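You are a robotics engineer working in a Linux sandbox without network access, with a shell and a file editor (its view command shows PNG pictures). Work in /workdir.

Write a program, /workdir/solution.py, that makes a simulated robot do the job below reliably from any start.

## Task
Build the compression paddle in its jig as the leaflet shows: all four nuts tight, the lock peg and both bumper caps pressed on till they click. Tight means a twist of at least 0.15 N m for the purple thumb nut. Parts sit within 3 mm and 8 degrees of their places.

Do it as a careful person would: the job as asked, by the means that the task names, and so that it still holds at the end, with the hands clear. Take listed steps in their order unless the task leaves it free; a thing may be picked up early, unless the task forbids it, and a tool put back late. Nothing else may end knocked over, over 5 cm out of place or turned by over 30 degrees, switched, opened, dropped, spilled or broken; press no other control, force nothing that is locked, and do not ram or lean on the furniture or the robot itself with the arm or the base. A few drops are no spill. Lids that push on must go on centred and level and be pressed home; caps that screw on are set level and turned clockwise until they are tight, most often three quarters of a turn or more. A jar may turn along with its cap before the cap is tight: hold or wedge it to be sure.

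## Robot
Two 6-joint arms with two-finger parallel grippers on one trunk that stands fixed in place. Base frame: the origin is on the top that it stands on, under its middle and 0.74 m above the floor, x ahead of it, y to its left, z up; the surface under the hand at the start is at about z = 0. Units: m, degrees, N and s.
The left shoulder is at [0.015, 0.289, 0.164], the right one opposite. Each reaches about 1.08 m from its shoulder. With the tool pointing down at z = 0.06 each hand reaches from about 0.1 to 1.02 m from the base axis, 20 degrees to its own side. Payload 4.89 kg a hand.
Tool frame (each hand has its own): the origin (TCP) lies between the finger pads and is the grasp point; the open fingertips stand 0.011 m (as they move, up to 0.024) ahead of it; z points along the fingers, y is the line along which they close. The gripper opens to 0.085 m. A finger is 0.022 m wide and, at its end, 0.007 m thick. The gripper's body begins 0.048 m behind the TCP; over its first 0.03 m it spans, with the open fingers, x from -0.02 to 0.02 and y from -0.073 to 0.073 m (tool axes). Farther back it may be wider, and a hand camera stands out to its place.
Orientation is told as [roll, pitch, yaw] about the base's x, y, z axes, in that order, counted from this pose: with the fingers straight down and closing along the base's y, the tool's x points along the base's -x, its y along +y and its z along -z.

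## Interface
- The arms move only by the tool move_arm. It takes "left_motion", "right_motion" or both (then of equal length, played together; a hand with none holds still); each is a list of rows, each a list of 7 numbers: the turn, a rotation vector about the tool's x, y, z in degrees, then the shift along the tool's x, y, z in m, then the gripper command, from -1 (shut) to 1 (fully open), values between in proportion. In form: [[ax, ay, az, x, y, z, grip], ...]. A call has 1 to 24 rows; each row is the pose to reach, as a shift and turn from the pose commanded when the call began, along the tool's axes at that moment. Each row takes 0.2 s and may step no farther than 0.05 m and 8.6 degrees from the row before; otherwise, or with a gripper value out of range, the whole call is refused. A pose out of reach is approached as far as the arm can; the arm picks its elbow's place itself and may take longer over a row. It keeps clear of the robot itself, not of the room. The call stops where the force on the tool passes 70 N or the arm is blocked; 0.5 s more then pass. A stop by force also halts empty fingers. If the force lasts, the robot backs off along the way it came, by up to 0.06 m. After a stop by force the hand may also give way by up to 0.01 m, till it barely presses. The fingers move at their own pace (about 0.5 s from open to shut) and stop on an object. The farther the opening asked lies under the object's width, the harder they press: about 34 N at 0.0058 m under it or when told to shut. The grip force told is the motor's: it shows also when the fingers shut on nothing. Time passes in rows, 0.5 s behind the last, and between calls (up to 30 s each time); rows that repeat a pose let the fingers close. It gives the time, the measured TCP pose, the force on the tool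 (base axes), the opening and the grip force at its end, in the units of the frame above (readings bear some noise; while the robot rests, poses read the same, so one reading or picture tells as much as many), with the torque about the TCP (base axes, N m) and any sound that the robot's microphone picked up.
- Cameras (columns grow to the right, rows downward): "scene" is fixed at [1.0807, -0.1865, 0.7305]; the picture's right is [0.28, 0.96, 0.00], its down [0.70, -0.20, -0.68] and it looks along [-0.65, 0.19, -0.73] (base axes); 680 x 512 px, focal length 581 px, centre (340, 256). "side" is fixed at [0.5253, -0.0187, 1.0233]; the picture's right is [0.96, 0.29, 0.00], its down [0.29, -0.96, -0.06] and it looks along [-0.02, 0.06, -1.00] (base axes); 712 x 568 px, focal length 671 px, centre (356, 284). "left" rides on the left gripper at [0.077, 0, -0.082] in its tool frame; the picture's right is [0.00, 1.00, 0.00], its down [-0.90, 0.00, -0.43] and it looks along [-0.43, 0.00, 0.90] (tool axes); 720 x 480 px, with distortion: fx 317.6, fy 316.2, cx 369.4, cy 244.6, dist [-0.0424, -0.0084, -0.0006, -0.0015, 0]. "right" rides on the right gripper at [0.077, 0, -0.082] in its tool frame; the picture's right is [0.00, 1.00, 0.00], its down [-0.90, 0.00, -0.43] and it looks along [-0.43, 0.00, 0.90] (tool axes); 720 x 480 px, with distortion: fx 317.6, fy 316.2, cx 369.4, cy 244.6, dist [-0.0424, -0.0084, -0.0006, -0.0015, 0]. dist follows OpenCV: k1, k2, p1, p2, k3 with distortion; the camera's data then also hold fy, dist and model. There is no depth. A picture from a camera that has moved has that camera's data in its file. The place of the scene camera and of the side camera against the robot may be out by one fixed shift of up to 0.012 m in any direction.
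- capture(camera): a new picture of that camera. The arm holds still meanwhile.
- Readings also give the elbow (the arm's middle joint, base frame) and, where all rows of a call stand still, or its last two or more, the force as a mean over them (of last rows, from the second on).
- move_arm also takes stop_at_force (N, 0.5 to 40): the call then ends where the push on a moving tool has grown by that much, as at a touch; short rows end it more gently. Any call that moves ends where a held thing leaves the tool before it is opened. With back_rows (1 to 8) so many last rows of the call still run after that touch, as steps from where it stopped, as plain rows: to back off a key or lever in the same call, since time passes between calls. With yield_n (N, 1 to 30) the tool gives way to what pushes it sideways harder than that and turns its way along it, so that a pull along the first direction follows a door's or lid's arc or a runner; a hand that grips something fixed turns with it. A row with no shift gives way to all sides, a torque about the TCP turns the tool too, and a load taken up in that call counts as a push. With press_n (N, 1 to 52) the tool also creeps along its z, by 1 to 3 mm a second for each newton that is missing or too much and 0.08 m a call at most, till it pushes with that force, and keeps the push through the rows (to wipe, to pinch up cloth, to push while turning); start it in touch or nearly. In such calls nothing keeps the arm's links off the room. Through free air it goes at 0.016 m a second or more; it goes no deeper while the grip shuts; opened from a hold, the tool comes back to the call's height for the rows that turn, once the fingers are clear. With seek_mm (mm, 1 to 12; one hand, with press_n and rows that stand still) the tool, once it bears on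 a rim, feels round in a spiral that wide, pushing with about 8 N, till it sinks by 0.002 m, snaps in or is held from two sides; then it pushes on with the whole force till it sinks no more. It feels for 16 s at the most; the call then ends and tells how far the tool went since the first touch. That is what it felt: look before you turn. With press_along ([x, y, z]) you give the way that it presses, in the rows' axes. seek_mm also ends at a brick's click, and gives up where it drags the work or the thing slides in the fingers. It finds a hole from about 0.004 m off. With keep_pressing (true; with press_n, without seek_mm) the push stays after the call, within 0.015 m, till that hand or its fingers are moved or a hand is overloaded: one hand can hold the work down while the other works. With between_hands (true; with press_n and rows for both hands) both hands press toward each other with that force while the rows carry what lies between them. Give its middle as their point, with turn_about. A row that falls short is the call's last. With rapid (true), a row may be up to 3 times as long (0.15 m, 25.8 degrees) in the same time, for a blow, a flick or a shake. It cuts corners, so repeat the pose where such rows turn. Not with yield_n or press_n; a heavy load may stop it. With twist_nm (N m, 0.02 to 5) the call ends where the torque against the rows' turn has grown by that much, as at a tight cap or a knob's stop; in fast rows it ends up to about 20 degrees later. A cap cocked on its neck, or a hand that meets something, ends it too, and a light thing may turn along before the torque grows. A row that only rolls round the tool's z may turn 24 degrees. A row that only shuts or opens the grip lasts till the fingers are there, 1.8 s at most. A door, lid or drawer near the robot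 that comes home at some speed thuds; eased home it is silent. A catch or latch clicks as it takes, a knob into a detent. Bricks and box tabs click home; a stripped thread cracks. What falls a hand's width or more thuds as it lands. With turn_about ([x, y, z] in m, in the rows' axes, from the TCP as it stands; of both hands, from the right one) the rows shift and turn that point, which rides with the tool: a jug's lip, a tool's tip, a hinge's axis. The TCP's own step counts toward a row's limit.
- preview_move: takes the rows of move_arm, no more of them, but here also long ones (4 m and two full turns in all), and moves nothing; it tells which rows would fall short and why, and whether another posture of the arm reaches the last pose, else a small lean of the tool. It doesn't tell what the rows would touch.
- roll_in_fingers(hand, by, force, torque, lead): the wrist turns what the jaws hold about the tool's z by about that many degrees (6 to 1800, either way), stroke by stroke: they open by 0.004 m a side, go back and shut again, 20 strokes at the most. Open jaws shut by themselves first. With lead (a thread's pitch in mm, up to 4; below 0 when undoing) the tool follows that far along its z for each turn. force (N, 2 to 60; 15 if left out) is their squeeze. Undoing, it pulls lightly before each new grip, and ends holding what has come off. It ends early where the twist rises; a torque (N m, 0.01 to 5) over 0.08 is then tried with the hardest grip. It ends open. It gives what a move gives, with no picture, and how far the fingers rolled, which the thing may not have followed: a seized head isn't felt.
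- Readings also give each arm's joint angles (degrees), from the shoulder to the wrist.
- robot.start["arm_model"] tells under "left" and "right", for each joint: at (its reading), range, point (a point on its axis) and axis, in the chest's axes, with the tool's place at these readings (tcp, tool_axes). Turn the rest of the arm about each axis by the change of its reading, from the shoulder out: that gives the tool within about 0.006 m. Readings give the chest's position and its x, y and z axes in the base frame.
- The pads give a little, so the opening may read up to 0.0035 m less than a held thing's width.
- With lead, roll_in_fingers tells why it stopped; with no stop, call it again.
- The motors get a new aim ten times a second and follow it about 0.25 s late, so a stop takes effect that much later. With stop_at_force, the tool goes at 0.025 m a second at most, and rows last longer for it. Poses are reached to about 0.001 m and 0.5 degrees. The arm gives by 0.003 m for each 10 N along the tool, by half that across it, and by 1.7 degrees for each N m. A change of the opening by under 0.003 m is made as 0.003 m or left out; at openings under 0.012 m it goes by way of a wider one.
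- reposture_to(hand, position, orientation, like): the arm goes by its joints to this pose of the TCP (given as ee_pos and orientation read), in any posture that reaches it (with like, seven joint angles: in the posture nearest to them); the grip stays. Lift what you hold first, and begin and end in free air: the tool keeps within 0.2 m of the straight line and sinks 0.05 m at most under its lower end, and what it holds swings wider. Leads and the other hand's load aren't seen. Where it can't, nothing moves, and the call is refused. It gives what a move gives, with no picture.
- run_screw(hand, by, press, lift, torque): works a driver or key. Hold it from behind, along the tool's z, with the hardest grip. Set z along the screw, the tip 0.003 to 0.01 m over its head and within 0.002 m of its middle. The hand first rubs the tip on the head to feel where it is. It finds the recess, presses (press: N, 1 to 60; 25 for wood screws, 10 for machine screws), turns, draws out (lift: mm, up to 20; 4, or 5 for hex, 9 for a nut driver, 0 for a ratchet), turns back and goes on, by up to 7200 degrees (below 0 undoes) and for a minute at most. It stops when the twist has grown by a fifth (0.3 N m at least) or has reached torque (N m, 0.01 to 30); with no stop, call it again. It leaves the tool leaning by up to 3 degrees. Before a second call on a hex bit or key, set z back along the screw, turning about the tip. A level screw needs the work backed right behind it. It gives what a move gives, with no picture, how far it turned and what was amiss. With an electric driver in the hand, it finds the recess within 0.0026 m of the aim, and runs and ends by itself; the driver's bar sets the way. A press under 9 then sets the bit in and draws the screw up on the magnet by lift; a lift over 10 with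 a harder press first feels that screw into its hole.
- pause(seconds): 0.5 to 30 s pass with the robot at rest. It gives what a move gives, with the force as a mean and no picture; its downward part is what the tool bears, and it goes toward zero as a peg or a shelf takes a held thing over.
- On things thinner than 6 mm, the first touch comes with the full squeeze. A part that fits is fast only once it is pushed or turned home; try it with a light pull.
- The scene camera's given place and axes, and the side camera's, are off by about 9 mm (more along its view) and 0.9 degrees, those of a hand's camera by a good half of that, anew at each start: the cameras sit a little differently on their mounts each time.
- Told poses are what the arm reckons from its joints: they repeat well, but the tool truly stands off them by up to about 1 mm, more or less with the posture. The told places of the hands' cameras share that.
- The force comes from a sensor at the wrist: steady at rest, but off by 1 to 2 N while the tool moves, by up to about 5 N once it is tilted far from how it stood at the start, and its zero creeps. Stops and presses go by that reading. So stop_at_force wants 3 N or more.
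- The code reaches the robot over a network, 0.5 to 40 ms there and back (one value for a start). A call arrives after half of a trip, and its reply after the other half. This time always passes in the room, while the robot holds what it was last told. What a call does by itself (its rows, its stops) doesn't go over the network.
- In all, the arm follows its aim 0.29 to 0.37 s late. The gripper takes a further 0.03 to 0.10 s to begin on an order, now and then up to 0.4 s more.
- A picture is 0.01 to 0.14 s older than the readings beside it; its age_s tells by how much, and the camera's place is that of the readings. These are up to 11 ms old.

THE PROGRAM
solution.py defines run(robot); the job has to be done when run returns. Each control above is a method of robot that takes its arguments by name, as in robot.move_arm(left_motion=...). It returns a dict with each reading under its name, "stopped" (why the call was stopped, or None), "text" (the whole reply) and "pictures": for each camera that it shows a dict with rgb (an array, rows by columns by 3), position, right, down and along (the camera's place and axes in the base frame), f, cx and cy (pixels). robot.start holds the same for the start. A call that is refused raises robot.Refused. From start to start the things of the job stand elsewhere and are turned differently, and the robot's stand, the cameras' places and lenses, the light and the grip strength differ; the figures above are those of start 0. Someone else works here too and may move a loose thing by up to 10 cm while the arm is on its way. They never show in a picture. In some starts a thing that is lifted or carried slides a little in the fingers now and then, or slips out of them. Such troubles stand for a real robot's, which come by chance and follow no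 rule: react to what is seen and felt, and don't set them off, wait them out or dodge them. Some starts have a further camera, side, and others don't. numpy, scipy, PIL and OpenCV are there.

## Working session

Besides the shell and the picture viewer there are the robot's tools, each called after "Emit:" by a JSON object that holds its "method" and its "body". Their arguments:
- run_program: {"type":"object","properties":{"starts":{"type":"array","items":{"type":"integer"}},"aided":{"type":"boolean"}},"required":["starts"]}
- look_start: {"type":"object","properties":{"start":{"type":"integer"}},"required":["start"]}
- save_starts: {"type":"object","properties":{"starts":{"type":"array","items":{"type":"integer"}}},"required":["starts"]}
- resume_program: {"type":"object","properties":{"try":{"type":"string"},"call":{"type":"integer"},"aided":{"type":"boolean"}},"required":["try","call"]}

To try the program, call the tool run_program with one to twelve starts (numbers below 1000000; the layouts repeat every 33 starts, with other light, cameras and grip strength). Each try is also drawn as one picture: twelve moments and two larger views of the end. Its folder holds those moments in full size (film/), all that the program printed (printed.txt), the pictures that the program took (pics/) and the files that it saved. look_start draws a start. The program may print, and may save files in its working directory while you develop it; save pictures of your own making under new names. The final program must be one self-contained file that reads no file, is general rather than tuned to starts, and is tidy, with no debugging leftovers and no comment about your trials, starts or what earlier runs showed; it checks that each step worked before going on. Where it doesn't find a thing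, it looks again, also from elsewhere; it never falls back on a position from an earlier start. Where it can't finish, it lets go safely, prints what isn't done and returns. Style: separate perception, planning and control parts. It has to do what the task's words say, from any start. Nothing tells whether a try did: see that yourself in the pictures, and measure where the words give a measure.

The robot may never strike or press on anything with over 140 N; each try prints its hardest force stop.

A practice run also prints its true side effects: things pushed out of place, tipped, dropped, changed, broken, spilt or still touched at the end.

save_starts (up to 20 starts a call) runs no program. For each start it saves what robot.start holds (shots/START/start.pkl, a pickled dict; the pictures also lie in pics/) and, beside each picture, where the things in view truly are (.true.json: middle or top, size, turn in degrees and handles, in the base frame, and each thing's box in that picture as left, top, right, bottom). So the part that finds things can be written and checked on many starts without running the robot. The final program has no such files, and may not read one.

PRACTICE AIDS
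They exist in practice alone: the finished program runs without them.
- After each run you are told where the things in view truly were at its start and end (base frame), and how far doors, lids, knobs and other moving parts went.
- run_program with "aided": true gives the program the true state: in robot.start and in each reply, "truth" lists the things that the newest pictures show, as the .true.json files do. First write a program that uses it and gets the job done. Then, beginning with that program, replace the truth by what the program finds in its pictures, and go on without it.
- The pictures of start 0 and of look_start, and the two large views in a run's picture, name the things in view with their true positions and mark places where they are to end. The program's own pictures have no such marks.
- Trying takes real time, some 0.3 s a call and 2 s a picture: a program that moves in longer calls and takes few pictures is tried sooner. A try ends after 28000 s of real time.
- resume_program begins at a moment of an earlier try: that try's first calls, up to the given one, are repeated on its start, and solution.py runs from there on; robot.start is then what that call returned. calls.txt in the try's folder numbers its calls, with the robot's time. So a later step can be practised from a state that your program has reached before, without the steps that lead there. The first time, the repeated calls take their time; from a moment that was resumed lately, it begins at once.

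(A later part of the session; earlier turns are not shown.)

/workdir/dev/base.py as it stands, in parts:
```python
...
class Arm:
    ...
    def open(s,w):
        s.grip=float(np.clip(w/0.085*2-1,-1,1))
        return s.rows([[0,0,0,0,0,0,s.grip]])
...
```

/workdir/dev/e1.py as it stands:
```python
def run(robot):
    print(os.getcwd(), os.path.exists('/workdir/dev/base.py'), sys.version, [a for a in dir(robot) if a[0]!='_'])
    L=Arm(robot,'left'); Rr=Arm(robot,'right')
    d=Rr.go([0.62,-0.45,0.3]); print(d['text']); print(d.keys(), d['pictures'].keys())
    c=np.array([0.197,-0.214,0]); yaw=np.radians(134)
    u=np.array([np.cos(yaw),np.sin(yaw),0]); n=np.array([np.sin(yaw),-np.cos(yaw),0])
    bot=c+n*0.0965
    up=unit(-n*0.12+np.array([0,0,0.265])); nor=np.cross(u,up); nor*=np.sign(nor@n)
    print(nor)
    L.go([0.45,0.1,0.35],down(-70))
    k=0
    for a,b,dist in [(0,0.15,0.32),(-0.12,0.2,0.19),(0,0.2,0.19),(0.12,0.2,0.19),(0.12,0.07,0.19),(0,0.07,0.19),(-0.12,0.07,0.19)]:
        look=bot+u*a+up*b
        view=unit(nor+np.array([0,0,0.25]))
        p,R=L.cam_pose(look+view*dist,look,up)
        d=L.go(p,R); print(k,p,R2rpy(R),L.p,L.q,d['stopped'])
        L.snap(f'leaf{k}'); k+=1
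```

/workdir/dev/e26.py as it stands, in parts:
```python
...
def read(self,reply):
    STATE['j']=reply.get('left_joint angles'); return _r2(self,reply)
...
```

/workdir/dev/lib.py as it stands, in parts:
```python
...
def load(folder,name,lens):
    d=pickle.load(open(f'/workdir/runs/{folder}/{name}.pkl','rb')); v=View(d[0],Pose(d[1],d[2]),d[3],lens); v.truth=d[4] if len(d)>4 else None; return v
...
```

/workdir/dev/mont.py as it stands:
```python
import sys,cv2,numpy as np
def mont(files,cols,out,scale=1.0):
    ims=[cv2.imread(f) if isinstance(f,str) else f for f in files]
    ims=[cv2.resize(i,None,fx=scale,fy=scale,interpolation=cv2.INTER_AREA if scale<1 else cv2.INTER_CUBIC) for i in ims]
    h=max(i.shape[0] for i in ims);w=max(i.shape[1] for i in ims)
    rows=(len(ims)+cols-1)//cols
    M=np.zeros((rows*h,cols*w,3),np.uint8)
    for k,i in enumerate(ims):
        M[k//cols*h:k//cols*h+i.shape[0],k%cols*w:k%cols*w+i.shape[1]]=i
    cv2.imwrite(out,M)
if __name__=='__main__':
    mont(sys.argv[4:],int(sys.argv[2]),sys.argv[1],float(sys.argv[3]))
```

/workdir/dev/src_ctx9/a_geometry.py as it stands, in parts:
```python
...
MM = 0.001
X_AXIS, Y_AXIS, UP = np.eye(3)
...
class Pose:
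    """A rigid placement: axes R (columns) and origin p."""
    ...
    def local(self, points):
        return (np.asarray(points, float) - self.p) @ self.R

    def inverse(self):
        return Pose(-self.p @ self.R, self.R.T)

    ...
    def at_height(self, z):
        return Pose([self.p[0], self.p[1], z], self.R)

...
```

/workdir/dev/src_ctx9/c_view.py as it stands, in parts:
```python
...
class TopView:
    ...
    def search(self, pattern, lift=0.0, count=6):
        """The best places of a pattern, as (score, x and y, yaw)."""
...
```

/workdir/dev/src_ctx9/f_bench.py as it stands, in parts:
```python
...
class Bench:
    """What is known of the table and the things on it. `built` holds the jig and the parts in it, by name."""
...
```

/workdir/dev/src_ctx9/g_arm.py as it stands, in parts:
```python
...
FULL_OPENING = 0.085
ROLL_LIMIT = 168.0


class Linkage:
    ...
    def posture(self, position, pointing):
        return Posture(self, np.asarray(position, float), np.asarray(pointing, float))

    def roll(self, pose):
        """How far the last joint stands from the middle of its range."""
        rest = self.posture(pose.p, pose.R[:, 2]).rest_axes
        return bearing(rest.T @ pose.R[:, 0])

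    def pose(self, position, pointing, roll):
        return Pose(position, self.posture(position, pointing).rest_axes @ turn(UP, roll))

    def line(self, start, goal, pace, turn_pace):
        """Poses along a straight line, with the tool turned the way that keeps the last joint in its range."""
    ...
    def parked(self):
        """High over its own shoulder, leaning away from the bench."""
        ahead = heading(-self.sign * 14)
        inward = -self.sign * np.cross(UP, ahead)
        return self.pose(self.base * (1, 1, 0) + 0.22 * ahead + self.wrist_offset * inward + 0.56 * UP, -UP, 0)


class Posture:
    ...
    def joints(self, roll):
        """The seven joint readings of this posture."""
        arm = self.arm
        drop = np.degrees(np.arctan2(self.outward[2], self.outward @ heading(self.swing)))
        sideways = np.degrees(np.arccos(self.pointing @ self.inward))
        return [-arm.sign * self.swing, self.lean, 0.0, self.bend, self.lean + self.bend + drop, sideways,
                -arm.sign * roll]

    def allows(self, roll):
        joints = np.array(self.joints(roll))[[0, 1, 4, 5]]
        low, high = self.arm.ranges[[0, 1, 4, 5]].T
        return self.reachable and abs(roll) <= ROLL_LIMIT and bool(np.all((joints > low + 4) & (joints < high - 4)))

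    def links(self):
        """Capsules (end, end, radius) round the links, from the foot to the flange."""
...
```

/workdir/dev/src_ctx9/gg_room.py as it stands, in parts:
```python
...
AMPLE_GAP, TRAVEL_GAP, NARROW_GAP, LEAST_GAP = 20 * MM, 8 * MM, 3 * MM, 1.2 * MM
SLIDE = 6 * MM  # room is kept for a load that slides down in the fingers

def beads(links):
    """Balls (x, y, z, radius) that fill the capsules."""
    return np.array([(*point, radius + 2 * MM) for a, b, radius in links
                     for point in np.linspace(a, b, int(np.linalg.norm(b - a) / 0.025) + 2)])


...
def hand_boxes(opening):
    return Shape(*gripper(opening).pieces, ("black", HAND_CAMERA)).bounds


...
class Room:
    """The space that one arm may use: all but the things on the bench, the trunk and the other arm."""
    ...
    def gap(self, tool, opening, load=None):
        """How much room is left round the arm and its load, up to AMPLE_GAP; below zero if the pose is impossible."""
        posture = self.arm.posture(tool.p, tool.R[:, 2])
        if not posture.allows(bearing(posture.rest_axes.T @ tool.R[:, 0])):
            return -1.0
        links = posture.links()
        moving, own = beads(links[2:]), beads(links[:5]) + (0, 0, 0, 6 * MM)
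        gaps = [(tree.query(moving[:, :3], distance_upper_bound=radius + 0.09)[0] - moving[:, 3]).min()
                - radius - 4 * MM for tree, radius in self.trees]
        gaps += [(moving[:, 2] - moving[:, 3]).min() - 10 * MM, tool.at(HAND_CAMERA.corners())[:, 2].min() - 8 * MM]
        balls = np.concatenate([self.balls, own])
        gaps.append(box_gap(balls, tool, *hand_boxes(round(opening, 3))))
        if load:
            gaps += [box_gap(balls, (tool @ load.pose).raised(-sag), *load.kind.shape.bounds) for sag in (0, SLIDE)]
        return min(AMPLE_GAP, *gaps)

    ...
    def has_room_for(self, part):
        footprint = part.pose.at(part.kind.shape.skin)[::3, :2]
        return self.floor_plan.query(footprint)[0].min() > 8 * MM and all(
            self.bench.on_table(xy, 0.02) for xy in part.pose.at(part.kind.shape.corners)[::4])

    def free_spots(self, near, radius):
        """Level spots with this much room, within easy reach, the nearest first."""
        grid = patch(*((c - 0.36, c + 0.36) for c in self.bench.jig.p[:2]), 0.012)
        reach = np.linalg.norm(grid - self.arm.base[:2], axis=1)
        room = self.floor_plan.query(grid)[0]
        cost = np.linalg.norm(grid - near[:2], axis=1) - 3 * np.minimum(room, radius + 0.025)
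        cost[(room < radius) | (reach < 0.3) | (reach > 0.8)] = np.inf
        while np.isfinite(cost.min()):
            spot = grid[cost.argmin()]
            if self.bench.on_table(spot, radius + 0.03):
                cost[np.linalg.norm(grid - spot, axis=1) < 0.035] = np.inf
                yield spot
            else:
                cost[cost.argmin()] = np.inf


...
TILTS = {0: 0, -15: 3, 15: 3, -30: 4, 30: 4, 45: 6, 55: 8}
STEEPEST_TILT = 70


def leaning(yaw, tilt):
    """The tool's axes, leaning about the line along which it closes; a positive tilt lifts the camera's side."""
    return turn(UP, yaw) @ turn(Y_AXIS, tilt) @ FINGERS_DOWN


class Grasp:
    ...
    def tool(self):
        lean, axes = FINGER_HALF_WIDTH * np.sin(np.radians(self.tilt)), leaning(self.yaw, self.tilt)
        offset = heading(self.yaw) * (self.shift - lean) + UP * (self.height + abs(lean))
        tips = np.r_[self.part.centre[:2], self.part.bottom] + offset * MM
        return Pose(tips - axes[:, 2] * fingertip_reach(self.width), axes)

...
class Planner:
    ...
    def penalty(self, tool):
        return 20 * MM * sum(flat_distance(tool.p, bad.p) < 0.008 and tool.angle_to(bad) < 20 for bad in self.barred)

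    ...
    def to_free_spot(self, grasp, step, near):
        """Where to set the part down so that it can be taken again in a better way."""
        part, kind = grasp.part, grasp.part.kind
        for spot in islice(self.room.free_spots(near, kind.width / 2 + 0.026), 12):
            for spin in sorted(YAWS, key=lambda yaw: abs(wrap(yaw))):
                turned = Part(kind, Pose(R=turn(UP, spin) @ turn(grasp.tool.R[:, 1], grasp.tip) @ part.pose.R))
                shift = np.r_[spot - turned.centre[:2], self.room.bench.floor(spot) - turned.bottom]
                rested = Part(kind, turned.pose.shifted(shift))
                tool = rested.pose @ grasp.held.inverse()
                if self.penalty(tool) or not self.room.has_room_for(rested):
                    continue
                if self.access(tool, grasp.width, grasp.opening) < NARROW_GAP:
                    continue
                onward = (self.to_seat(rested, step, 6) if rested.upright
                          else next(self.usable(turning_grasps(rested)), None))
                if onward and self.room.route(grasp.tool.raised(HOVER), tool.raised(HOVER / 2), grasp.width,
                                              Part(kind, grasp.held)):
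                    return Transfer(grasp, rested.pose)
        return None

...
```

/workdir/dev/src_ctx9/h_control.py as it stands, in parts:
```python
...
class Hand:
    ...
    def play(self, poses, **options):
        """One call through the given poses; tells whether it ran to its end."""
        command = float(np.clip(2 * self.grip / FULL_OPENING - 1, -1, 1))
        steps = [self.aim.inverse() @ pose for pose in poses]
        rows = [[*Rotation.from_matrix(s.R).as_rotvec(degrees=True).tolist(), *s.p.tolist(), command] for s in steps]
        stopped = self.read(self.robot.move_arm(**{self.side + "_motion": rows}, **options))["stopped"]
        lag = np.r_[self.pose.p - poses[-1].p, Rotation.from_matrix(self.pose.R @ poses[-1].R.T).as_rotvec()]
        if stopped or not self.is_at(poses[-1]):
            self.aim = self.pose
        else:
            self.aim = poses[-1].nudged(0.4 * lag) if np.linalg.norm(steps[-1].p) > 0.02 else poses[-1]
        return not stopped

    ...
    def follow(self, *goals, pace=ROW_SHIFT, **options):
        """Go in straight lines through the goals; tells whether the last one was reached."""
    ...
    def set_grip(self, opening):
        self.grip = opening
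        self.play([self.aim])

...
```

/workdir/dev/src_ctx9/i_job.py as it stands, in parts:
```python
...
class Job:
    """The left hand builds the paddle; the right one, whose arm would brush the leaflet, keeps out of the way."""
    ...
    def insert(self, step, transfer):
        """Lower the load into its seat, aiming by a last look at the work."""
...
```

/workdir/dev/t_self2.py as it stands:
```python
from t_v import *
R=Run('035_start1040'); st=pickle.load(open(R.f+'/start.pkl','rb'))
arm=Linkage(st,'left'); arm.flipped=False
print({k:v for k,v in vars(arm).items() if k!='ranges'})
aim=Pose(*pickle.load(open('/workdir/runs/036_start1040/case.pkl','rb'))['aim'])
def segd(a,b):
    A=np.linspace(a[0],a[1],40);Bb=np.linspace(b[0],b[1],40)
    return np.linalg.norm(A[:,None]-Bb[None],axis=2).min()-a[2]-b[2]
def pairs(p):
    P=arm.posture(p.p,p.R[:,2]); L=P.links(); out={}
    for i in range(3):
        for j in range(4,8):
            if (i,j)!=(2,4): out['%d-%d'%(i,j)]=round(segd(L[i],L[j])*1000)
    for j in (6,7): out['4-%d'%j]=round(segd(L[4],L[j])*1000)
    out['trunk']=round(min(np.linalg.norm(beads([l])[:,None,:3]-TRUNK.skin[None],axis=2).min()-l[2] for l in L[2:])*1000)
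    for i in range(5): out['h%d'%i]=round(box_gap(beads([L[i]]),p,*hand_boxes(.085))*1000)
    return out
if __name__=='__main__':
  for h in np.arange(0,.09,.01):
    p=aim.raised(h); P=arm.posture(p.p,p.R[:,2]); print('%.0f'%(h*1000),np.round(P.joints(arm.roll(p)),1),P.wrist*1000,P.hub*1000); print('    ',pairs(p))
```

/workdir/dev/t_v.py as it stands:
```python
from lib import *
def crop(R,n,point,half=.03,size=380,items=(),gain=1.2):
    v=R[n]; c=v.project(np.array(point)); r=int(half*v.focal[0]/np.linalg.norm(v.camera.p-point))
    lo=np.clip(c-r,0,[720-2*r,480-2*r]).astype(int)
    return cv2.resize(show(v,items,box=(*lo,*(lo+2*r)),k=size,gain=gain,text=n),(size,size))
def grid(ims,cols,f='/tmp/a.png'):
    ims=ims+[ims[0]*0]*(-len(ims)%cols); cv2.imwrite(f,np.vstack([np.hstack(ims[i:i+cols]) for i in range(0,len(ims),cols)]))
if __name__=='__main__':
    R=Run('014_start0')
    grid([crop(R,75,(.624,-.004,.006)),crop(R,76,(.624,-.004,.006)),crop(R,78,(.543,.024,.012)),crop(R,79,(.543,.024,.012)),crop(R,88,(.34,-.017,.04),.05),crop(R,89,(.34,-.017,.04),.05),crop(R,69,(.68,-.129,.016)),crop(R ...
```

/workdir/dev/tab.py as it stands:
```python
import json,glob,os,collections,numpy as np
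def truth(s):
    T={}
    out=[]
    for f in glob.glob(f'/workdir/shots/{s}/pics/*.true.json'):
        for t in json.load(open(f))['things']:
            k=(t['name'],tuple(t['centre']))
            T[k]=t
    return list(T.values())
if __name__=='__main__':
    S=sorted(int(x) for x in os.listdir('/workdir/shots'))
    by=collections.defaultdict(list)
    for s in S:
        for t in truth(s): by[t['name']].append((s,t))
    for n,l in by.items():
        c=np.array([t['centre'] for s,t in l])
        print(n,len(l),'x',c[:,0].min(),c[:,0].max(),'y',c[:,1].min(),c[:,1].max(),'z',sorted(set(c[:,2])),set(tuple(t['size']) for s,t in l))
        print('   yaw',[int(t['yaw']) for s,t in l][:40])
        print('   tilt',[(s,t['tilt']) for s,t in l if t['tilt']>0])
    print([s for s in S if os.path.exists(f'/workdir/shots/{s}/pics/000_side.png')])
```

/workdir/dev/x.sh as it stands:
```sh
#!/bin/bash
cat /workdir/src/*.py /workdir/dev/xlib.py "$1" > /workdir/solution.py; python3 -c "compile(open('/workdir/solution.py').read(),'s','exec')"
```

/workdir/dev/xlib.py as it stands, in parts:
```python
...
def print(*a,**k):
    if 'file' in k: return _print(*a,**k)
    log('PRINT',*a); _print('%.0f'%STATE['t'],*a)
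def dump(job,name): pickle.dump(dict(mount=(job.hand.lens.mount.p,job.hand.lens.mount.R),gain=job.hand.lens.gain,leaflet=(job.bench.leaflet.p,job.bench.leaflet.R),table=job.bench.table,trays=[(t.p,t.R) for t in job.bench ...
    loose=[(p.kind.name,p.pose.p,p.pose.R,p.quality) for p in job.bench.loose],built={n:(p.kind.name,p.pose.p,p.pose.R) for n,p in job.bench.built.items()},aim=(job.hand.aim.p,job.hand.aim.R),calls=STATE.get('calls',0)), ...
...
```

```bash
cd /workdir; awk '/STEP right nut on the cup/{f=1} /STEP yellow/{f=0} f' runs/035_start1034/log.txt | cut -c1-200 | head -14;  awk '/STEP lock peg/{f=1} /STEP left cap/{f=0} f' runs/035_start1029/log.txt | cut -c1-200 | head -34; awk '/STEP right arm/{f=1} /STEP left nut/{f=0} f' runs/035_start1031/log.txt | cut -c1-200 | head -12
```

```text
 791.4 STEP right nut on the cup loose 6 call 162
 799.1   look 47 fetch/close_in/look_at
 799.1   recognised nut [195.6 277.   11. ] t0 q0.70 | true-est [ 0.4 -0. ] z-0.0 tilt 0
 802.1    ~ left [196.3 277.1  96.2] F [-0.1  0.5  0.3] M [-5. -3.  2.] w36.4 g0 left hand out of reach, approached as far as the arm can: row 3 (row 3: the arm would meet the robot's body; short by 0
 802.1 PRINT right nut on the cup: row 1 steps farther than a row can; nothing moved
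 810.8   look 48 recover/look_round/look_at
 814.0   look 49 recover/look_round/look_at
 824.8   look 50 fetch/close_in/look_at
 824.8   recognised nut [195.5 276.8  11. ] t0 q0.78 | true-est [0.5 0.2] z-0.0 tilt 0
 830.4   look 51 fetch/close_in
 830.4   recognised nut [195.4 276.8  11. ] t0 q0.92 | true-est [0.6 0.2] z-0.0 tilt 0
 830.4   sharpen True d [ 0.1 -0.  -0. ] share 0.88 n229
 830.4  pick nut [195.5 276.8  11. ] t0 q0.92 | true-est [0.5 0.2] z-0.0 tilt 0 yaw315 tilt30 h3.0 s0.0 open36 tip0 roll21
 839.8  held w23.6 g34
1063.3 STEP lock peg loose 4 call 249
1069.5   look 69 fetch/close_in/look_at
1069.5   recognised lock peg [184.1 266.6  12.9] t94 q0.84 | true-est [-0.1  0.4] z-3.0 tilt 94
1079.4   look 70 fetch/close_in
1079.4   recognised lock peg [183.2 266.3  12.9] t94 q0.87 | true-est [0.8 0.7] z-3.0 tilt 94
1079.4   sharpen False d [0. 0. 0.] share 0.83 n96
1079.4  pick lock peg [183.2 266.3  12.9] t94 q0.87 | true-est [0.8 0.7] z-3.0 tilt 94 yaw0 tilt30 h2.0 s-4.0 open30 tip0 roll-4
1087.4  held w17.6 g31
1087.4  set_down at [211.4 168.   13.9] tilt 94
1092.4    ~ left [229.  168.1  31.9] F [-1.2 -0.1  0.5] M [ 1. -8. -4.] w17.6 g31 stopped in row 5 (left hand): TOUCH
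1092.4   lowered, off goal [ 0.2  0.1 -0.4] F [-1.2 -0.1  0.5]
1099.5   look 71 fetch/close_in/look_at
1099.5   recognised lock peg [226.3 166.4  12.9] t94 q0.92 | true-est [ 0.7 -0.4] z-4.0 tilt 94
1103.3   look 72 fetch/close_in
1103.3   recognised lock peg [227.5 166.1  12.9] t94 q0.77 | true-est [-0.5 -0.1] z-4.0 tilt 94
1103.3   sharpen False d [0. 0. 0.] share 0.83 n96
1103.3  pick lock peg [227.5 166.1  12.9] t94 q0.77 | true-est [-0.5 -0.1] z-4.0 tilt 94 yaw-178 tilt-30 h1.5 s1.5 open30 tip94 roll161
1110.9  held w18.0 g30
1110.9  set_down at [226.3 168.    4. ] tilt 0
1118.7    ~ left [208.3 162.3  24.6] F [ 0.5 -1.7  0.3] M [  2. -21.  18.] w18.0 g30 stopped in row 4 (left hand): TOUCH
1118.7   lowered, off goal [ 0.4 -0.   1.9] F [ 0.5 -1.7  0.3]
1121.3 PRINT lock peg: there is no clear way
1127.6   look 73 recover/look_round/look_at
1130.5   look 74 recover/look_round/look_at
1141.5   look 75 fetch/close_in/look_at
1141.5   recognised NONE for lock peg [309.3 280.8   8.9] t94 q0.89 | true-est [ -82.3 -112.8] z4.0 tilt 0
1145.2   look 76 fetch/close_in/look_round/look_at
1148.4   look 77 fetch/close_in/look_round/look_at
1153.5   look 78 fetch/close_in/look_at
1153.5   recognised lock peg [226.6 168.1  19. ] t0 q0.85 | true-est [ 0.4 -0.1] z0.0 tilt 0
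1158.6   look 79 fetch/close_in
1158.6   recognised lock peg [227.1 167.9  19. ] t0 q0.84 | true-est [-0.1  0.1] z-0.0 tilt 0
1158.6   sharpen True d [-0.4  0.  -0. ] share 0.82 n351
1158.6  pick lock peg [226.7 167.9  19. ] t0 q0.84 | true-est [0.3 0.1] z0.0 tilt 0 yaw210 tilt0 h17.0 s0.0 open30 tip0 roll120
 289.8 STEP right arm loose 11 call 147
 292.8   look 48 fetch/close_in/look_at
 292.8   recognised side arm [ 562.8 -120.3   10. ] t0 q0.94 | true-est [0.2 0.3] z0.0 tilt 0
 297.9   look 49 fetch/close_in
 297.9   recognised side arm [ 562.7 -119.9   10. ] t0 q0.95 | true-est [ 0.3 -0.1] z0.0 tilt 0
 297.9   sharpen True d [ 0.  -0.2  0. ] share 1.00 n592
 297.9  pick side arm [ 562.7 -120.1   10. ] t0 q0.95 | true-est [0.3 0.1] z-0.0 tilt 0 yaw-48 tilt0 h2.5 s-18.0 open30 tip0 roll12
 306.5    ~ left [ 550.8 -106.8   86.2] F [0.9 0.8 0.2] M [-11.  13.  -3.] w10.4 g0 stopped in row 4 (left hand): the held thing left the tool; the commanded pose is now the measured one
 306.5 PRINT right arm: the part left the fingers
 309.0   look 50 recover/look_round/look_at
 312.2   look 51 recover/look_round/look_at
 318.8   look 52 fetch/close_in/look_at
```

```bash
cd /workdir
cat > dev/e29.py <<'E'
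def own_gaps(arm,p,op=.085):
    L=arm.posture(p.p,p.R[:,2]).links(); lows,highs=hand_boxes(op); out=[]
    for i in range(6):
        b=beads([L[i]]); pts=p.local(b[:,:3]); outside=np.maximum(np.maximum(lows[:,None]-pts,pts-highs[:,None]),0)
        out.append((np.sqrt((outside**2).sum(-1).min(0))-b[:,3]).min()*1000)
    return out
def run(robot):
    job=Job(robot); h=job.hand; arm=h.arm; job.idle.follow(job.idle.aim.at_height(.36),job.idle.arm.parked())
    h.follow(arm.pose(np.array([.3,.22,.2]),-UP,0)); rng=np.random.default_rng(0); data=[]
    room=Room(arm,Bench(),job.idle.links())
    for op in (.085,.03):
        h.set_grip(op); n=0
        while n<(450 if op>.05 else 150):
            p=Pose(rng.uniform((.08,.05,.02),(.33,.36,.17)),leaning(rng.uniform(0,360),rng.choice([0,-15,15,-30,30,-25,25,45,55,64])))
            P=arm.posture(p.p,p.R[:,2])
            if not P.allows(arm.roll(p)): continue
            g=own_gaps(arm,p,op)
            if min(g)<-3 or min(g)>60 and rng.random()>.1 or room.gap(p,op)<-.012: continue
            ps=arm.line(h.aim,p,.06,25); ps=ps[-24:]
            steps=[h.aim.inverse()@q for q in ps]
            rows=[[*Rotation.from_matrix(s.R).as_rotvec(degrees=True).tolist(),*s.p.tolist(),2*op/.085-1] for s in steps]
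            try: t=robot.preview_move(left_motion=rows)['text']
            except robot.Refused as e: t='REFUSED %s'%e
            data.append(dict(p=p.p,R=p.R,op=op,n=len(rows),text=t,g=g,J=P.joints(arm.roll(p)))); n+=1
    pickle.dump(data,open('prev.pkl','wb'))
E
dev/x.sh dev/e29.py
```

```text
(no output)
```

Emit:
{"method": "run_program", "body": {"starts": [1040], "aided": true}}

```text
start 1040: the program ran to its end; ended at 30 s after 604 calls; force stops 0; side effects: none; picture: runs/047_start1040/film.png
truly, at the start (base frame, m): black paddle jig middle [0.354, -0.056, 0.018], turned 135.0 degrees; grey carrier block middle [0.457, -0.295, 0.027], turned 135.0 degrees; clear spot cup middle [0.086, 0.097, 0.027], turned 134.0 degrees; silver side arm middle [0.497, -0.233, 0.014], turned -135.0 degrees; red coding pin middle [0.474, 0.067, 0.012], turned 136.0 degrees; silver side arm middle [0.538, -0.192, 0.014], turned -135.0 degrees; yellow coding pin middle [0.6, -0.212, 0.016], turned 36.0 degrees; purple thumb nut middle [0.249, 0.09, 0.011], turned 137.0 degrees; purple thumb nut middle [0.143, 0.146, 0.011], turned -6.0 degrees; purple thumb nut middle [0.295, 0.14, 0.011], turned 137.0 degrees; purple thumb nut middle [0.228, 0.212, 0.011], turned 75.0 degrees; teal bumper cap middle [0.655, -0.367, 0.007], turned 142.0 degrees; teal bumper cap middle [0.618, -0.15, 0.011], turned 122.0 degrees; steel lock peg middle [0.187, 0.257, 0.013], turned 37.0 degrees; paddle leaflet middle [0.195, -0.268, 0.133], turned 129.0 degrees; paddle arm tray middle [0.526, -0.225, 0.006], turned 135.0 degrees
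truly, at the end (base frame, m): black paddle jig middle [0.354, -0.056, 0.018], turned 135.0 degrees; grey carrier block middle [0.457, -0.295, 0.027], turned 135.0 degrees; clear spot cup middle [0.086, 0.097, 0.027], turned 134.0 degrees; silver side arm middle [0.497, -0.233, 0.014], turned -135.0 degrees; red coding pin middle [0.474, 0.067, 0.012], turned 136.0 degrees; silver side arm middle [0.538, -0.192, 0.014], turned -135.0 degrees; yellow coding pin middle [0.6, -0.212, 0.016], turned 36.0 degrees; purple thumb nut middle [0.249, 0.09, 0.011], turned 137.0 degrees; purple thumb nut middle [0.143, 0.146, 0.011], turned -6.0 degrees; purple thumb nut middle [0.295, 0.14, 0.011], turned 137.0 degrees; purple thumb nut middle [0.228, 0.212, 0.011], turned 75.0 degrees; teal bumper cap middle [0.655, -0.367, 0.007], turned 142.0 degrees; teal bumper cap middle [0.618, -0.15, 0.011], turned 122.0 degrees; steel lock peg middle [0.187, 0.257, 0.013], turned 37.0 degrees; paddle cup tray middle [0.183, 0.116, 0.006], turned 137.0 degrees
```

```bash
cd /workdir; cat > dev/t_prev.py <<'E'
from lib import *
import re,collections
D=pickle.load(open('/workdir/runs/047_start1040/prev.pkl','rb'))
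print(collections.Counter(re.sub(r'[-\d.]+','#',d['text'])[:110] for d in D).most_common(6))
for d in D:
    m=re.search(r'row %d: ([^;)]*)'%d['n'],d['text']); d['why']=m.group(1) if m else ''
print(collections.Counter(d['why'] for d in D))
for op in (.085,.03):
  for link in range(6):
    sel=[d for d in D if d['op']==op and np.argmin(d['g'])==link]
    bad=sorted(round(min(d['g'])) for d in sel if d['why']); good=sorted(round(min(d['g'])) for d in sel if not d['why'])
    print(op,'link',link,'bad',len(bad),bad[-14:],'good',len(good),good[:14])
for d in sorted([d for d in D if d['why']],key=lambda d:-min(d['g']))[:14]: print(d['op'],d['p']*1000,np.round(d['J']),np.round(d['g']),d['why'])
E
cd dev; python3 t_prev.py
```

```text
[('every row is in reach', 548), ("left hand would fall short: row # (row #: the arm would meet the robot's body; short by # m and # degrees; no ", 32), ("left hand would fall short: row # (row #: the arm would meet the robot's body; short by # m and # degrees; ano", 9), ('left hand would fall short: row # (row #: joint # at its end (# is at the shoulder); short by # m and # degree', 6), ("left hand would fall short: row #, # (row #: the arm would meet the robot's body; short by # m and # degrees; ", 3), ("left hand would fall short: row #, #, # (row #: the arm would meet the robot's body; short by # m and # degree", 2)]
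Counter({'': 553, "the arm would meet the robot's body": 41, 'joint 6 at its end (1 is at the shoulder': 6})
0.085 link 0 bad 7 [-2, -2, 1, 11, 12, 14, 44] good 8 [26, 27, 32, 34, 42, 48, 52, 59]
0.085 link 1 bad 19 [3, 3, 3, 5, 6, 8, 9, 10, 11, 11, 11, 11, 18, 38] good 101 [-2, -1, 2, 2, 2, 3, 6, 8, 9, 9, 12, 12, 13, 13]
0.085 link 2 bad 0 [] good 2 [17, 51]
0.085 link 3 bad 0 [] good 0 []
0.085 link 4 bad 0 [] good 0 []
0.085 link 5 bad 9 [11, 38, 47, 49, 55, 58, 59, 59, 60] good 304 [-2, -1, -1, -1, 0, 0, 1, 1, 2, 2, 2, 3, 4, 5]
0.03 link 0 bad 1 [6] good 3 [8, 22, 48]
0.03 link 1 bad 8 [-2, -2, -1, 0, 12, 12, 14, 16] good 42 [-2, -2, 4, 12, 16, 20, 20, 21, 22, 22, 25, 27, 27, 29]
0.03 link 2 bad 0 [] good 0 []
0.03 link 3 bad 0 [] good 0 []
0.03 link 4 bad 0 [] good 0 []
0.03 link 5 bad 3 [36, 70, 71] good 93 [-1, -1, 0, 2, 9, 17, 18, 19, 19, 20, 20, 24, 24, 27]
0.03 [118.8   62.39  27.78] [  53.    9.    0.  130.  115.   82. -163.] [249. 246. 250. 427. 118.  71.] joint 6 at its end (1 is at the shoulder
0.03 [288.2  355.87  59.97] [-12. -18.   0. 148. 116.  96. 157.] [147. 115. 119. 425.  97.  70.] joint 6 at its end (1 is at the shoulder
0.085 [123.66  54.24  99.22] [  69.   -9.    0.  149.  160.  105. -145.] [210. 204. 212. 435.  91.  60.] joint 6 at its end (1 is at the shoulder
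0.085 [325.36  51.23 134.63] [  45.    5.    0.  148.  196.  104. -165.] [254. 255. 256. 401.  83.  59.] joint 6 at its end (1 is at the shoulder
0.085 [219.34  69.07  74.74] [  55.    1.    0.  152.  179.  105. -153.] [211. 205. 213. 426.  89.  59.] joint 6 at its end (1 is at the shoulder
0.085 [ 92.34  61.13 154.26] [  81.  -14.    0.  142.  142.  116. -121.] [201. 208. 228. 434.  69.  58.] joint 6 at its end (1 is at the shoulder
0.085 [324.38  72.76  70.83] [  46.   33.    0.  153.  239.  109. -166.] [228. 230. 216. 267.  75.  55.] the arm would meet the robot's body
0.085 [140.79  57.59 118.74] [  75.    1.    0.  155.  192.  119. -147.] [188. 187. 198. 384.  70.  49.] the arm would meet the robot's body
0.085 [92.43 56.15 95.52] [  86.    7.    0.  154.  190.  125. -135.] [193. 195. 205. 375.  62.  47.] the arm would meet the robot's body
0.085 [179.68 336.47  28.46] [ -8. -19.   0. 155. 106.  98. 166.] [ 44.  48.  52. 418.  91.  72.] the arm would meet the robot's body
0.085 [205.32  77.59 129.29] [  70.   11.    0.  156.  210.  128. -146.] [186. 187. 196. 322.  55.  38.] the arm would meet the robot's body
0.085 [204.95 320.79 126.26] [ -6. -42.   0. 146.  90.  95. 162.] [ 77.  38.  47. 393.  97.  71.] the arm would meet the robot's body
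0.03 [171.8   70.98 167.26] [  78.   -1.    0.  152.  187.  135. -136.] [196. 200. 212. 362.  49.  36.] the arm would meet the robot's body
0.085 [169.45 227.17  68.28] [   0.  -34.    0.  154.   98.   76. -148.] [ 74.  18.  23. 400. 132.  67.] the arm would meet the robot's body
```

```bash
cd /workdir; cat >> dev/t_prev.py <<'E'
from t_self2 import pairs,arm
print()
for d in D: d['pr']=pairs(Pose(d['p'],d['R']))
keys=[k for k in D[0]['pr'] if k[0] in '012']
for d in D: d['ll']=min(d['pr'][k] for k in keys); d['k']=min(keys,key=d['pr'].get)
for d in sorted([d for d in D if 'body' in d['why'] and min(d['g'])>17],key=lambda d:-min(d['g'])): print(d['op'],np.round(d['J']),round(min(d['g'])),d['k'],d['ll'],d['pr']['trunk'],d['text'][-110:])
print(sorted((d['ll'],d['k']) for d in D if not d['why'])[:40])
print(sorted((round(d['J'][3]),round(d['J'][4]),round(d['J'][5])) for d in D if not d['why'] and d['J'][4]>180 and d['J'][3]>150))
for d in D:
    if 'joint' in d['why']: print(d['text'][:250])
E
cd dev; python3 t_prev.py | sed -n '/^{.sign/,$p'
```

```text
{'sign': 1, 'base': array([0.06, 0.42, 0.16]), 'shoulder_offset': np.float64(0.13801684), 'elbow_offset': np.float64(0.00701349999999997), 'wrist_offset': np.float64(0.13401570000000002), 'upper': np.float64(0.42499953557499753), 'fore': np.float64(0.39190733639909014), 'wrist': np.float64(0.10005619999999998), 'tool': np.float64(0.24211254000000001), 'flipped': False}

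0.085 [  46.   33.    0.  153.  239.  109. -166.] 55 2-7 70 103 ld meet the robot's body; short by 0.004 m and 64.0 degrees; another posture of the arm reaches the last pose)
0.085 [  75.    1.    0.  155.  192.  119. -147.] 49 2-6 50 55 ld meet the robot's body; short by 0.006 m and 70.0 degrees; another posture of the arm reaches the last pose)
0.085 [  86.    7.    0.  154.  190.  125. -135.] 47 2-6 59 29 ld meet the robot's body; short by 0.008 m and 87.0 degrees; another posture of the arm reaches the last pose)
0.085 [ -8. -19.   0. 155. 106.  98. 166.] 44 0-4 56 164 d meet the robot's body; short by 0.022 m and 245.0 degrees; another posture of the arm reaches the last pose)
0.085 [  70.   11.    0.  156.  210.  128. -146.] 38 2-6 49 73 ld meet the robot's body; short by 0.006 m and 99.0 degrees; another posture of the arm reaches the last pose)
0.085 [ -6. -42.   0. 146.  90.  95. 162.] 38 1-7 72 184 d meet the robot's body; short by 0.013 m and 222.0 degrees; another posture of the arm reaches the last pose)
0.03 [  78.   -1.    0.  152.  187.  135. -136.] 36 2-6 70 52 ld meet the robot's body; short by 0.006 m and 86.0 degrees; another posture of the arm reaches the last pose)
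0.085 [   0.  -34.    0.  154.   98.   76. -148.] 18 1-7 46 192 ld meet the robot's body; short by 0.032 m and 23.0 degrees; another posture of the arm reaches the last pose)
[(18, '1-7'), (38, '0-5'), (40, '0-5'), (40, '2-6'), (40, '2-6'), (40, '2-6'), (41, '0-5'), (41, '2-6'), (42, '0-5'), (42, '1-7'), (42, '2-6'), (42, '2-6'), (43, '0-5'), (44, '0-5'), (44, '0-5'), (44, '1-7'), (44, '2-6'), (45, '0-5'), (45, '0-5'), (46, '0-5'), (46, '0-5'), (46, '2-7'), (47, '2-6'), (47, '2-6'), (48, '0-5'), (49, '1-7'), (49, '2-6'), (50, '0-5'), (50, '0-5'), (52, '2-6'), (52, '2-6'), (52, '2-6'), (53, '0-5'), (53, '1-7'), (54, '0-5'), (54, '0-5'), (55, '1-7'), (55, '2-6'), (56, '1-7'), (57, '0-5')]
[(152, 184, 105), (152, 187, 145), (152, 198, 152), (153, 184, 134), (153, 185, 100), (153, 200, 129), (156, 246, 115)]
left hand would fall short: row 8 (row 8: joint 6 at its end (1 is at the shoulder); short by 0.002 m and 16.0 degrees; another posture of the arm reaches the last pose)
left hand would fall short: row 8 (row 8: joint 6 at its end (1 is at the shoulder); short by 0.004 m and 27.0 degrees; another posture of the arm reaches the last pose)
left hand would fall short: row 8 (row 8: joint 6 at its end (1 is at the shoulder); short by 0.007 m and 52.0 degrees; another posture of the arm reaches the last pose)
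left hand would fall short: row 9 (row 9: joint 6 at its end (1 is at the shoulder); short by 0.004 m and 33.0 degrees; another posture of the arm reaches the last pose)
left hand would fall short: row 9 (row 9: joint 6 at its end (1 is at the shoulder); short by 0.004 m and 24.0 degrees; another posture of the arm reaches the last pose)
left hand would fall short: row 8 (row 8: joint 6 at its end (1 is at the shoulder); short by 0.003 m and 30.0 degrees; another posture of the arm reaches the last pose)
```

```bash
cd /workdir; cat /tmp/sub.py 2>/dev/null || cat > /tmp/sub.py <<'E'
def sub(f,a,b):
    f='/workdir/src/'+f; s=open(f).read(); assert s.count(a)==1,(f,s.count(a),a); open(f,'w').write(s.replace(a,b))
E
cp /tmp/sub.py dev/sub.py; cd dev; (python3 t_plan.py $(seq 0 16) > /tmp/plan_old_a.txt 2>&1 &  python3 t_plan.py $(seq 17 32) > /tmp/plan_old_b.txt 2>&1; wait); cat /tmp/plan_old_[ab].txt | cut -c1-330
```

```text
def sub(f,a,b):
    f='/workdir/src/'+f; s=open(f).read(); assert s.count(a)==1,(f,a,s.count(a)); open(f,'w').write(s.replace(a,b))
0 11s side arm*[t0 h2.5 s0 tip0 b6 20/20] nut*[t15 h3 s0 tip0 b8 7/20] nut*[t15 h3 s0 tip0 b8 20/20] red pin*[t-30 h1.5 s-5.5 tip90 b3 5/11] lock peg*[t15 h2 s-4 tip0 b6 20/20] cap*[t15 h3 s0 tip0 b7 6/20] cap*[t0 h3 s-5 tip0 b6 5/20]
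1 16s cup[t-15 h14 s0 tip0 b6 16/7] cap*[t-15 h3 s0 tip0 b7 13/20] cap*[t-30 h3 s-5 tip0 b4 3/20]
2 13s nut*[t0 h3 s4 tip0 b7 15/20] nut*[t15 h3 s0 tip0 b8 20/20] cap*[t0 h9.5 s0 tip0 b3 1/20]
3 9s side arm[t0 h2.5 s18 tip0 b6 3/16] nut*[t15 h3 s0 tip0 b8 20/20] cap*[t-15 h3 s0 tip0 b7 20/20] cap*[t0 h3 s-5 tip0 b6 3/20]
4 8s side arm[t15 h2.5 s0 tip0 b6 19/9] side arm*[t0 h2.5 s0 tip0 b6 20/20] side arm[t15 h2.5 s0 tip0 b6 20/7] lock peg*[t0 h2 s0 tip0 b7 20/20]
5 7s cup[t-15 h14 s0 tip0 b6 11/7] nut*[t15 h3 s0 tip0 b8 13/20] lock peg*[t15 h2 s0 tip0 b6 15/20]
6 9s nut*[t15 h3 s0 tip0 b8 20/20] yellow pin[t0 h14 s0 tip0 b6 2/3] lock peg*[t30 h2 s-4 tip0 b5 12/20] cap*[t-15 h3 s5 tip0 b5 4/20]
7 7s nut*[t15 h3 s0 tip0 b8 20/20] lock peg*[t0 h2 s0 tip0 b7 20/20] cap*[t-30 h3 s0 tip0 b6 20/20]
8 8s side arm[t0 h2.5 s-18 tip0 b6 9/2] nut*[t-15 h3 s0 tip0 b8 9/20] nut*[t15 h3 s0 tip0 b8 6/20] lock peg*[t0 h2 s-4 tip0 b7 7/20] cap*[t0 h3 s-5 tip0 b6 7/20]
9 12s nut*[t15 h3 s0 tip0 b8 20/20] nut*[t15 h3 s0 tip0 b8 20/20] lock peg*[t0 h2 s4 tip0 b7 20/20] cap*[t30 h3 s5 tip0 b4 3/20]
10 6s nut*[t15 h3 s0 tip0 b8 20/20] cap*[t15 h3 s0 tip0 b7 20/20]
11 7s cup[t15 h14 s0 tip0 b6 20/7] nut*[t15 h3 s0 tip0 b8 17/20] lock peg*[t-15 h2 s0 tip0 b6 20/20] cap*[t-15 h3 s0 tip0 b7 19/20]
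12 9s nut*[t15 h3 s0 tip0 b8 20/20] nut*[t15 h3 s0 tip0 b8 20/20] lock peg*[t0 h2 s0 tip0 b7 20/20] cap*[t15 h3 s0 tip0 b7 18/20]
13 8s nut*[t15 h3 s0 tip0 b8 20/20] lock peg*[t0 h2 s0 tip0 b7 20/4] cap*[t-15 h3 s0 tip0 b7 20/20]
14 7s nut*[t15 h3 s0 tip0 b8 20/20] lock peg*[t15 h2 s0 tip0 b6 20/20] cap*[t-15 h3 s0 tip0 b7 20/20]
15 8s nut*[t-15 h3 s0 tip0 b8 20/20] nut*[t15 h3 s0 tip0 b8 20/20] lock peg*[t15 h2 s0 tip0 b6 20/20] cap*[t-15 h3 s0 tip0 b7 6/20] cap[t0 h3 s0 tip0 b6 2/3]
16 7s nut*[t-15 h3 s0 tip0 b8 20/14] nut*[t30 h3 s0 tip0 b7 16/20] cap[t0 h3 s0 tip0 b6 2/3]
17 8s nut*[t0 h3 s4 tip0 b7 20/20] lock peg*[t15 h2 s0 tip0 b6 20/20] cap*[t30 h3 s0 tip0 b6 20/20]
18 9s nut*[t0 h3 s4 tip0 b7 20/20] nut*[t15 h3 s0 tip0 b8 5/20] cap*[t-15 h3 s0 tip0 b7 20/20]
19 12s nut*[t0 h3 s4 tip0 b7 20/20] yellow pin[t0 h14 s0 tip0 b6 2/3] lock peg*[t15 h2 s0 tip0 b6 20/20] cap*[t15 h3 s0 tip0 b7 20/20] cap[t0 h3 s0 tip0 b6 2/3]
20 10s nut*[t15 h3 s0 tip0 b8 19/16] lock peg*[t15 h2 s7 tip0 b6 20/20] cap*[t-30 h3 s0 tip0 b6 2/20]
21 9s nut*[t15 h3 s0 tip0 b8 20/20] lock peg*[t0 h2 s0 tip0 b7 20/4] cap*[t30 h3 s0 tip0 b6 20/20]
22 8s cup[t-15 h14 s0 tip0 b6 7/7] nut*[t15 h3 s0 tip0 b8 20/20] lock peg*[t0 h2 s0 tip0 b7 20/20] cap*[t-30 h3 s0 tip0 b6 20/20] cap*[t0 h3 s5 tip0 b6 3/20]
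23 12s nut*[t15 h3 s0 tip0 b8 20/20] nut*[t15 h3 s0 tip0 b8 20/20] lock peg*[t0 h2 s0 tip0 b7 20/20] cap*[t-15 h3 s0 tip0 b7 14/20]
24 7s nut*[t15 h3 s0 tip0 b8 20/20] cap*[t15 h3 s0 tip0 b7 11/20]
25 7s nut*[t-15 h3 s0 tip0 b8 10/20]
26 8s nut*[t15 h3 s0 tip0 b8 20/20] nut*[t15 h3 s0 tip0 b8 20/20] cap*[t0 h3 s-5 tip0 b6 2/20] cap*[t0 h3 s5 tip0 b6 4/20]
27 8s nut*[t15 h3 s0 tip0 b8 20/18] nut*[t-15 h3 s0 tip0 b8 20/20] lock peg*[t0 h2 s0 tip0 b7 20/20] cap*[t-30 h3 s0 tip0 b6 20/20]
28 6s cap*[t15 h3 s0 tip0 b7 20/20]
29 8s nut*[t15 h3 s0 tip0 b8 20/20] cap*[t30 h3 s0 tip0 b6 19/20]
30 7s nut*[t15 h3 s0 tip0 b8 20/20] lock peg*[t0 h2 s0 tip0 b7 20/20]
31 7s nut*[t15 h3 s0 tip0 b8 20/20] lock peg*[t15 h2 s-4 tip0 b6 20/20] cap*[t-15 h3 s0 tip0 b7 20/20]
32 11s nut*[t15 h3 s0 tip0 b8 8/20] lock peg*[t-15 h2 s0 tip0 b6 20/20] cap*[t45 h3 s0 tip0 b7 1/18] cap*[t0 h3 s5 tip0 b6 4/20]
```

```bash
cd /workdir; python3 - <<'E'
import sys; sys.path.insert(0,'/workdir/dev')
from sub import sub
sub('g_arm.py','ROLL_LIMIT = 168.0\n','ROLL_LIMIT = 168.0\nFOLD_LIMIT = 140.0  # turned farther sideways, the hand folds against its own wrist\n')
sub('g_arm.py','''        return self.reachable and abs(roll) <= ROLL_LIMIT and bool(np.all((joints > low + 4) & (joints < high - 4)))
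''','''        within = bool(np.all((joints > low + 4) & (joints < high - 4)))
        return self.reachable and within and abs(roll) <= ROLL_LIMIT and joints[-1] < FOLD_LIMIT
''')
sub('gg_room.py','SLIDE = 6 * MM','OWN_MARGIN = 22 * MM  # further room between the hand and its own arm\nSLIDE = 6 * MM')
sub('gg_room.py','beads(links[:5]) + (0, 0, 0, 6 * MM)','beads(links[:6]) + (0, 0, 0, OWN_MARGIN)')
sub('gg_room.py','(reach < 0.3) |','(reach < 0.34) |')
sub('gg_room.py','''                if self.penalty(tool) or not self.room.has_room_for(rested):
''','''                cramped = self.room.arm.posture(tool.p, tool.R[:, 2]).bend > EASY_BEND
                if cramped or self.penalty(tool) or not self.room.has_room_for(rested):
''')
sub('gg_room.py','STEEPEST_TILT = 70\n','STEEPEST_TILT, EASY_BEND = 70, 148\n')
sub('h_control.py','''        stopped = self.read(self.robot.move_arm(**{self.side + "_motion": rows}, **options))["stopped"]
''','''        reply = self.read(self.robot.move_arm(**{self.side + "_motion": rows}, **options))
        stopped = reply["stopped"] or "out of reach" in reply["text"]
''')
E
cd dev; (python3 t_plan.py $(seq 0 16) > /tmp/plan_a.txt 2>&1 &  python3 t_plan.py $(seq 17 32) > /tmp/plan_b.txt 2>&1; wait); cat /tmp/plan_[ab].txt | sed 's/ cap[*[].*//' | cut -c1-330; grep -c "NO" /tmp/plan_[ab].txt
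```

```text
0 10s side arm*[t0 h2.5 s0 tip0 b6 20/20] nut*[t15 h3 s0 tip0 b8 7/20] nut*[t15 h3 s0 tip0 b8 16/20] red pin*[t-30 h1.5 s-5.5 tip90 b3 5/11] lock peg*[t15 h2 s-4 tip0 b6 20/20]
1 14s cup[t-15 h14 s0 tip0 b6 16/7]
2 12s nut*[t0 h3 s4 tip0 b7 15/15] nut*[t15 h3 s0 tip0 b8 20/20]
3 9s side arm[t0 h2.5 s18 tip0 b6 3/16] nut*[t15 h3 s0 tip0 b8 20/20]
4 9s side arm[t15 h2.5 s0 tip0 b6 19/9] side arm*[t0 h2.5 s0 tip0 b6 20/20] side arm[t15 h2.5 s0 tip0 b6 20/7] lock peg*[t0 h2 s0 tip0 b7 20/20]
5 9s cup[t-15 h14 s0 tip0 b6 11/7] nut*[t15 h3 s0 tip0 b8 13/20] lock peg*[t30 h2 s4 tip0 b5 7/9]
6 10s nut*[t15 h3 s0 tip0 b8 20/20] yellow pin[t0 h14 s0 tip0 b6 2/3] lock peg*[t30 h2 s0 tip0 b5 14/16]
7 8s nut*[t15 h3 s0 tip0 b8 20/20] lock peg*[t0 h2 s0 tip0 b7 20/20]
8 10s side arm[t0 h2.5 s-18 tip0 b6 9/2] nut*[t-15 h3 s0 tip0 b8 9/20] nut*[t15 h3 s0 tip0 b8 6/16] lock peg*[t0 h2 s-4 tip0 b7 7/20]
9 12s nut*[t15 h3 s0 tip0 b8 20/5] nut*[t15 h3 s0 tip0 b8 20/20] lock peg*[t0 h2 s4 tip0 b7 20/20]
10 7s nut*[t15 h3 s0 tip0 b8 20/20]
11 7s cup[t15 h14 s0 tip0 b6 20/7] nut*[t15 h3 s0 tip0 b8 13/20] lock peg*[t-15 h2 s0 tip0 b6 20/20]
12 9s nut*[t15 h3 s0 tip0 b8 20/20] nut*[t15 h3 s0 tip0 b8 20/20] lock peg*[t0 h2 s0 tip0 b7 20/20]
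13 8s nut*[t15 h3 s0 tip0 b8 20/20] lock peg*[t0 h2 s0 tip0 b7 20/20]
14 7s nut*[t15 h3 s0 tip0 b8 20/20] lock peg*[t15 h2 s0 tip0 b6 16/20]
15 8s nut*[t-15 h3 s0 tip0 b8 20/20] nut*[t15 h3 s0 tip0 b8 20/20] lock peg*[t15 h2 s0 tip0 b6 20/20]
16 8s nut*[t-15 h3 s0 tip0 b8 20/20] nut*[t30 h3 s0 tip0 b7 11/20]
17 8s nut*[t0 h3 s4 tip0 b7 20/20] lock peg*[t15 h2 s0 tip0 b6 12/20]
18 9s nut*[t0 h3 s4 tip0 b7 20/20] nut*[t15 h3 s0 tip0 b8 5/20]
19 7s nut*[t0 h3 s4 tip0 b7 20/20] yellow pin[t0 h14 s0 tip0 b6 2/3] lock peg*[t15 h2 s0 tip0 b6 20/20]
20 9s nut*[t15 h3 s0 tip0 b8 19/5] lock peg*[t15 h2 s7 tip0 b6 20/20]
21 10s nut*[t15 h3 s0 tip0 b8 20/20] lock peg*[t0 h2 s0 tip0 b7 20/5]
22 9s cup[t-15 h14 s0 tip0 b6 7/7] nut*[t15 h3 s0 tip0 b8 20/20] lock peg*[t0 h2 s0 tip0 b7 20/20]
23 9s nut*[t15 h3 s0 tip0 b8 20/20] nut*[t15 h3 s0 tip0 b8 20/20] lock peg*[t0 h2 s0 tip0 b7 20/20]
24 7s nut*[t15 h3 s0 tip0 b8 20/20]
25 8s nut*[t-15 h3 s0 tip0 b8 10/18]
26 9s nut*[t15 h3 s0 tip0 b8 20/20] nut*[t15 h3 s0 tip0 b8 20/20]
27 9s nut*[t15 h3 s0 tip0 b8 20/5] nut*[t-15 h3 s0 tip0 b8 20/20] lock peg*[t0 h2 s0 tip0 b7 20/20]
28 7s
29 8s nut*[t15 h3 s0 tip0 b8 13/20]
30 7s nut*[t15 h3 s0 tip0 b8 20/20] lock peg*[t0 h2 s0 tip0 b7 20/20]
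31 7s nut*[t15 h3 s0 tip0 b8 20/20] lock peg*[t15 h2 s-4 tip0 b6 20/20]
32 14s nut*[t15 h3 s0 tip0 b8 8/20] lock peg*[t-15 h2 s0 tip0 b6 20/20]
/tmp/plan_a.txt:0
/tmp/plan_b.txt:1
```

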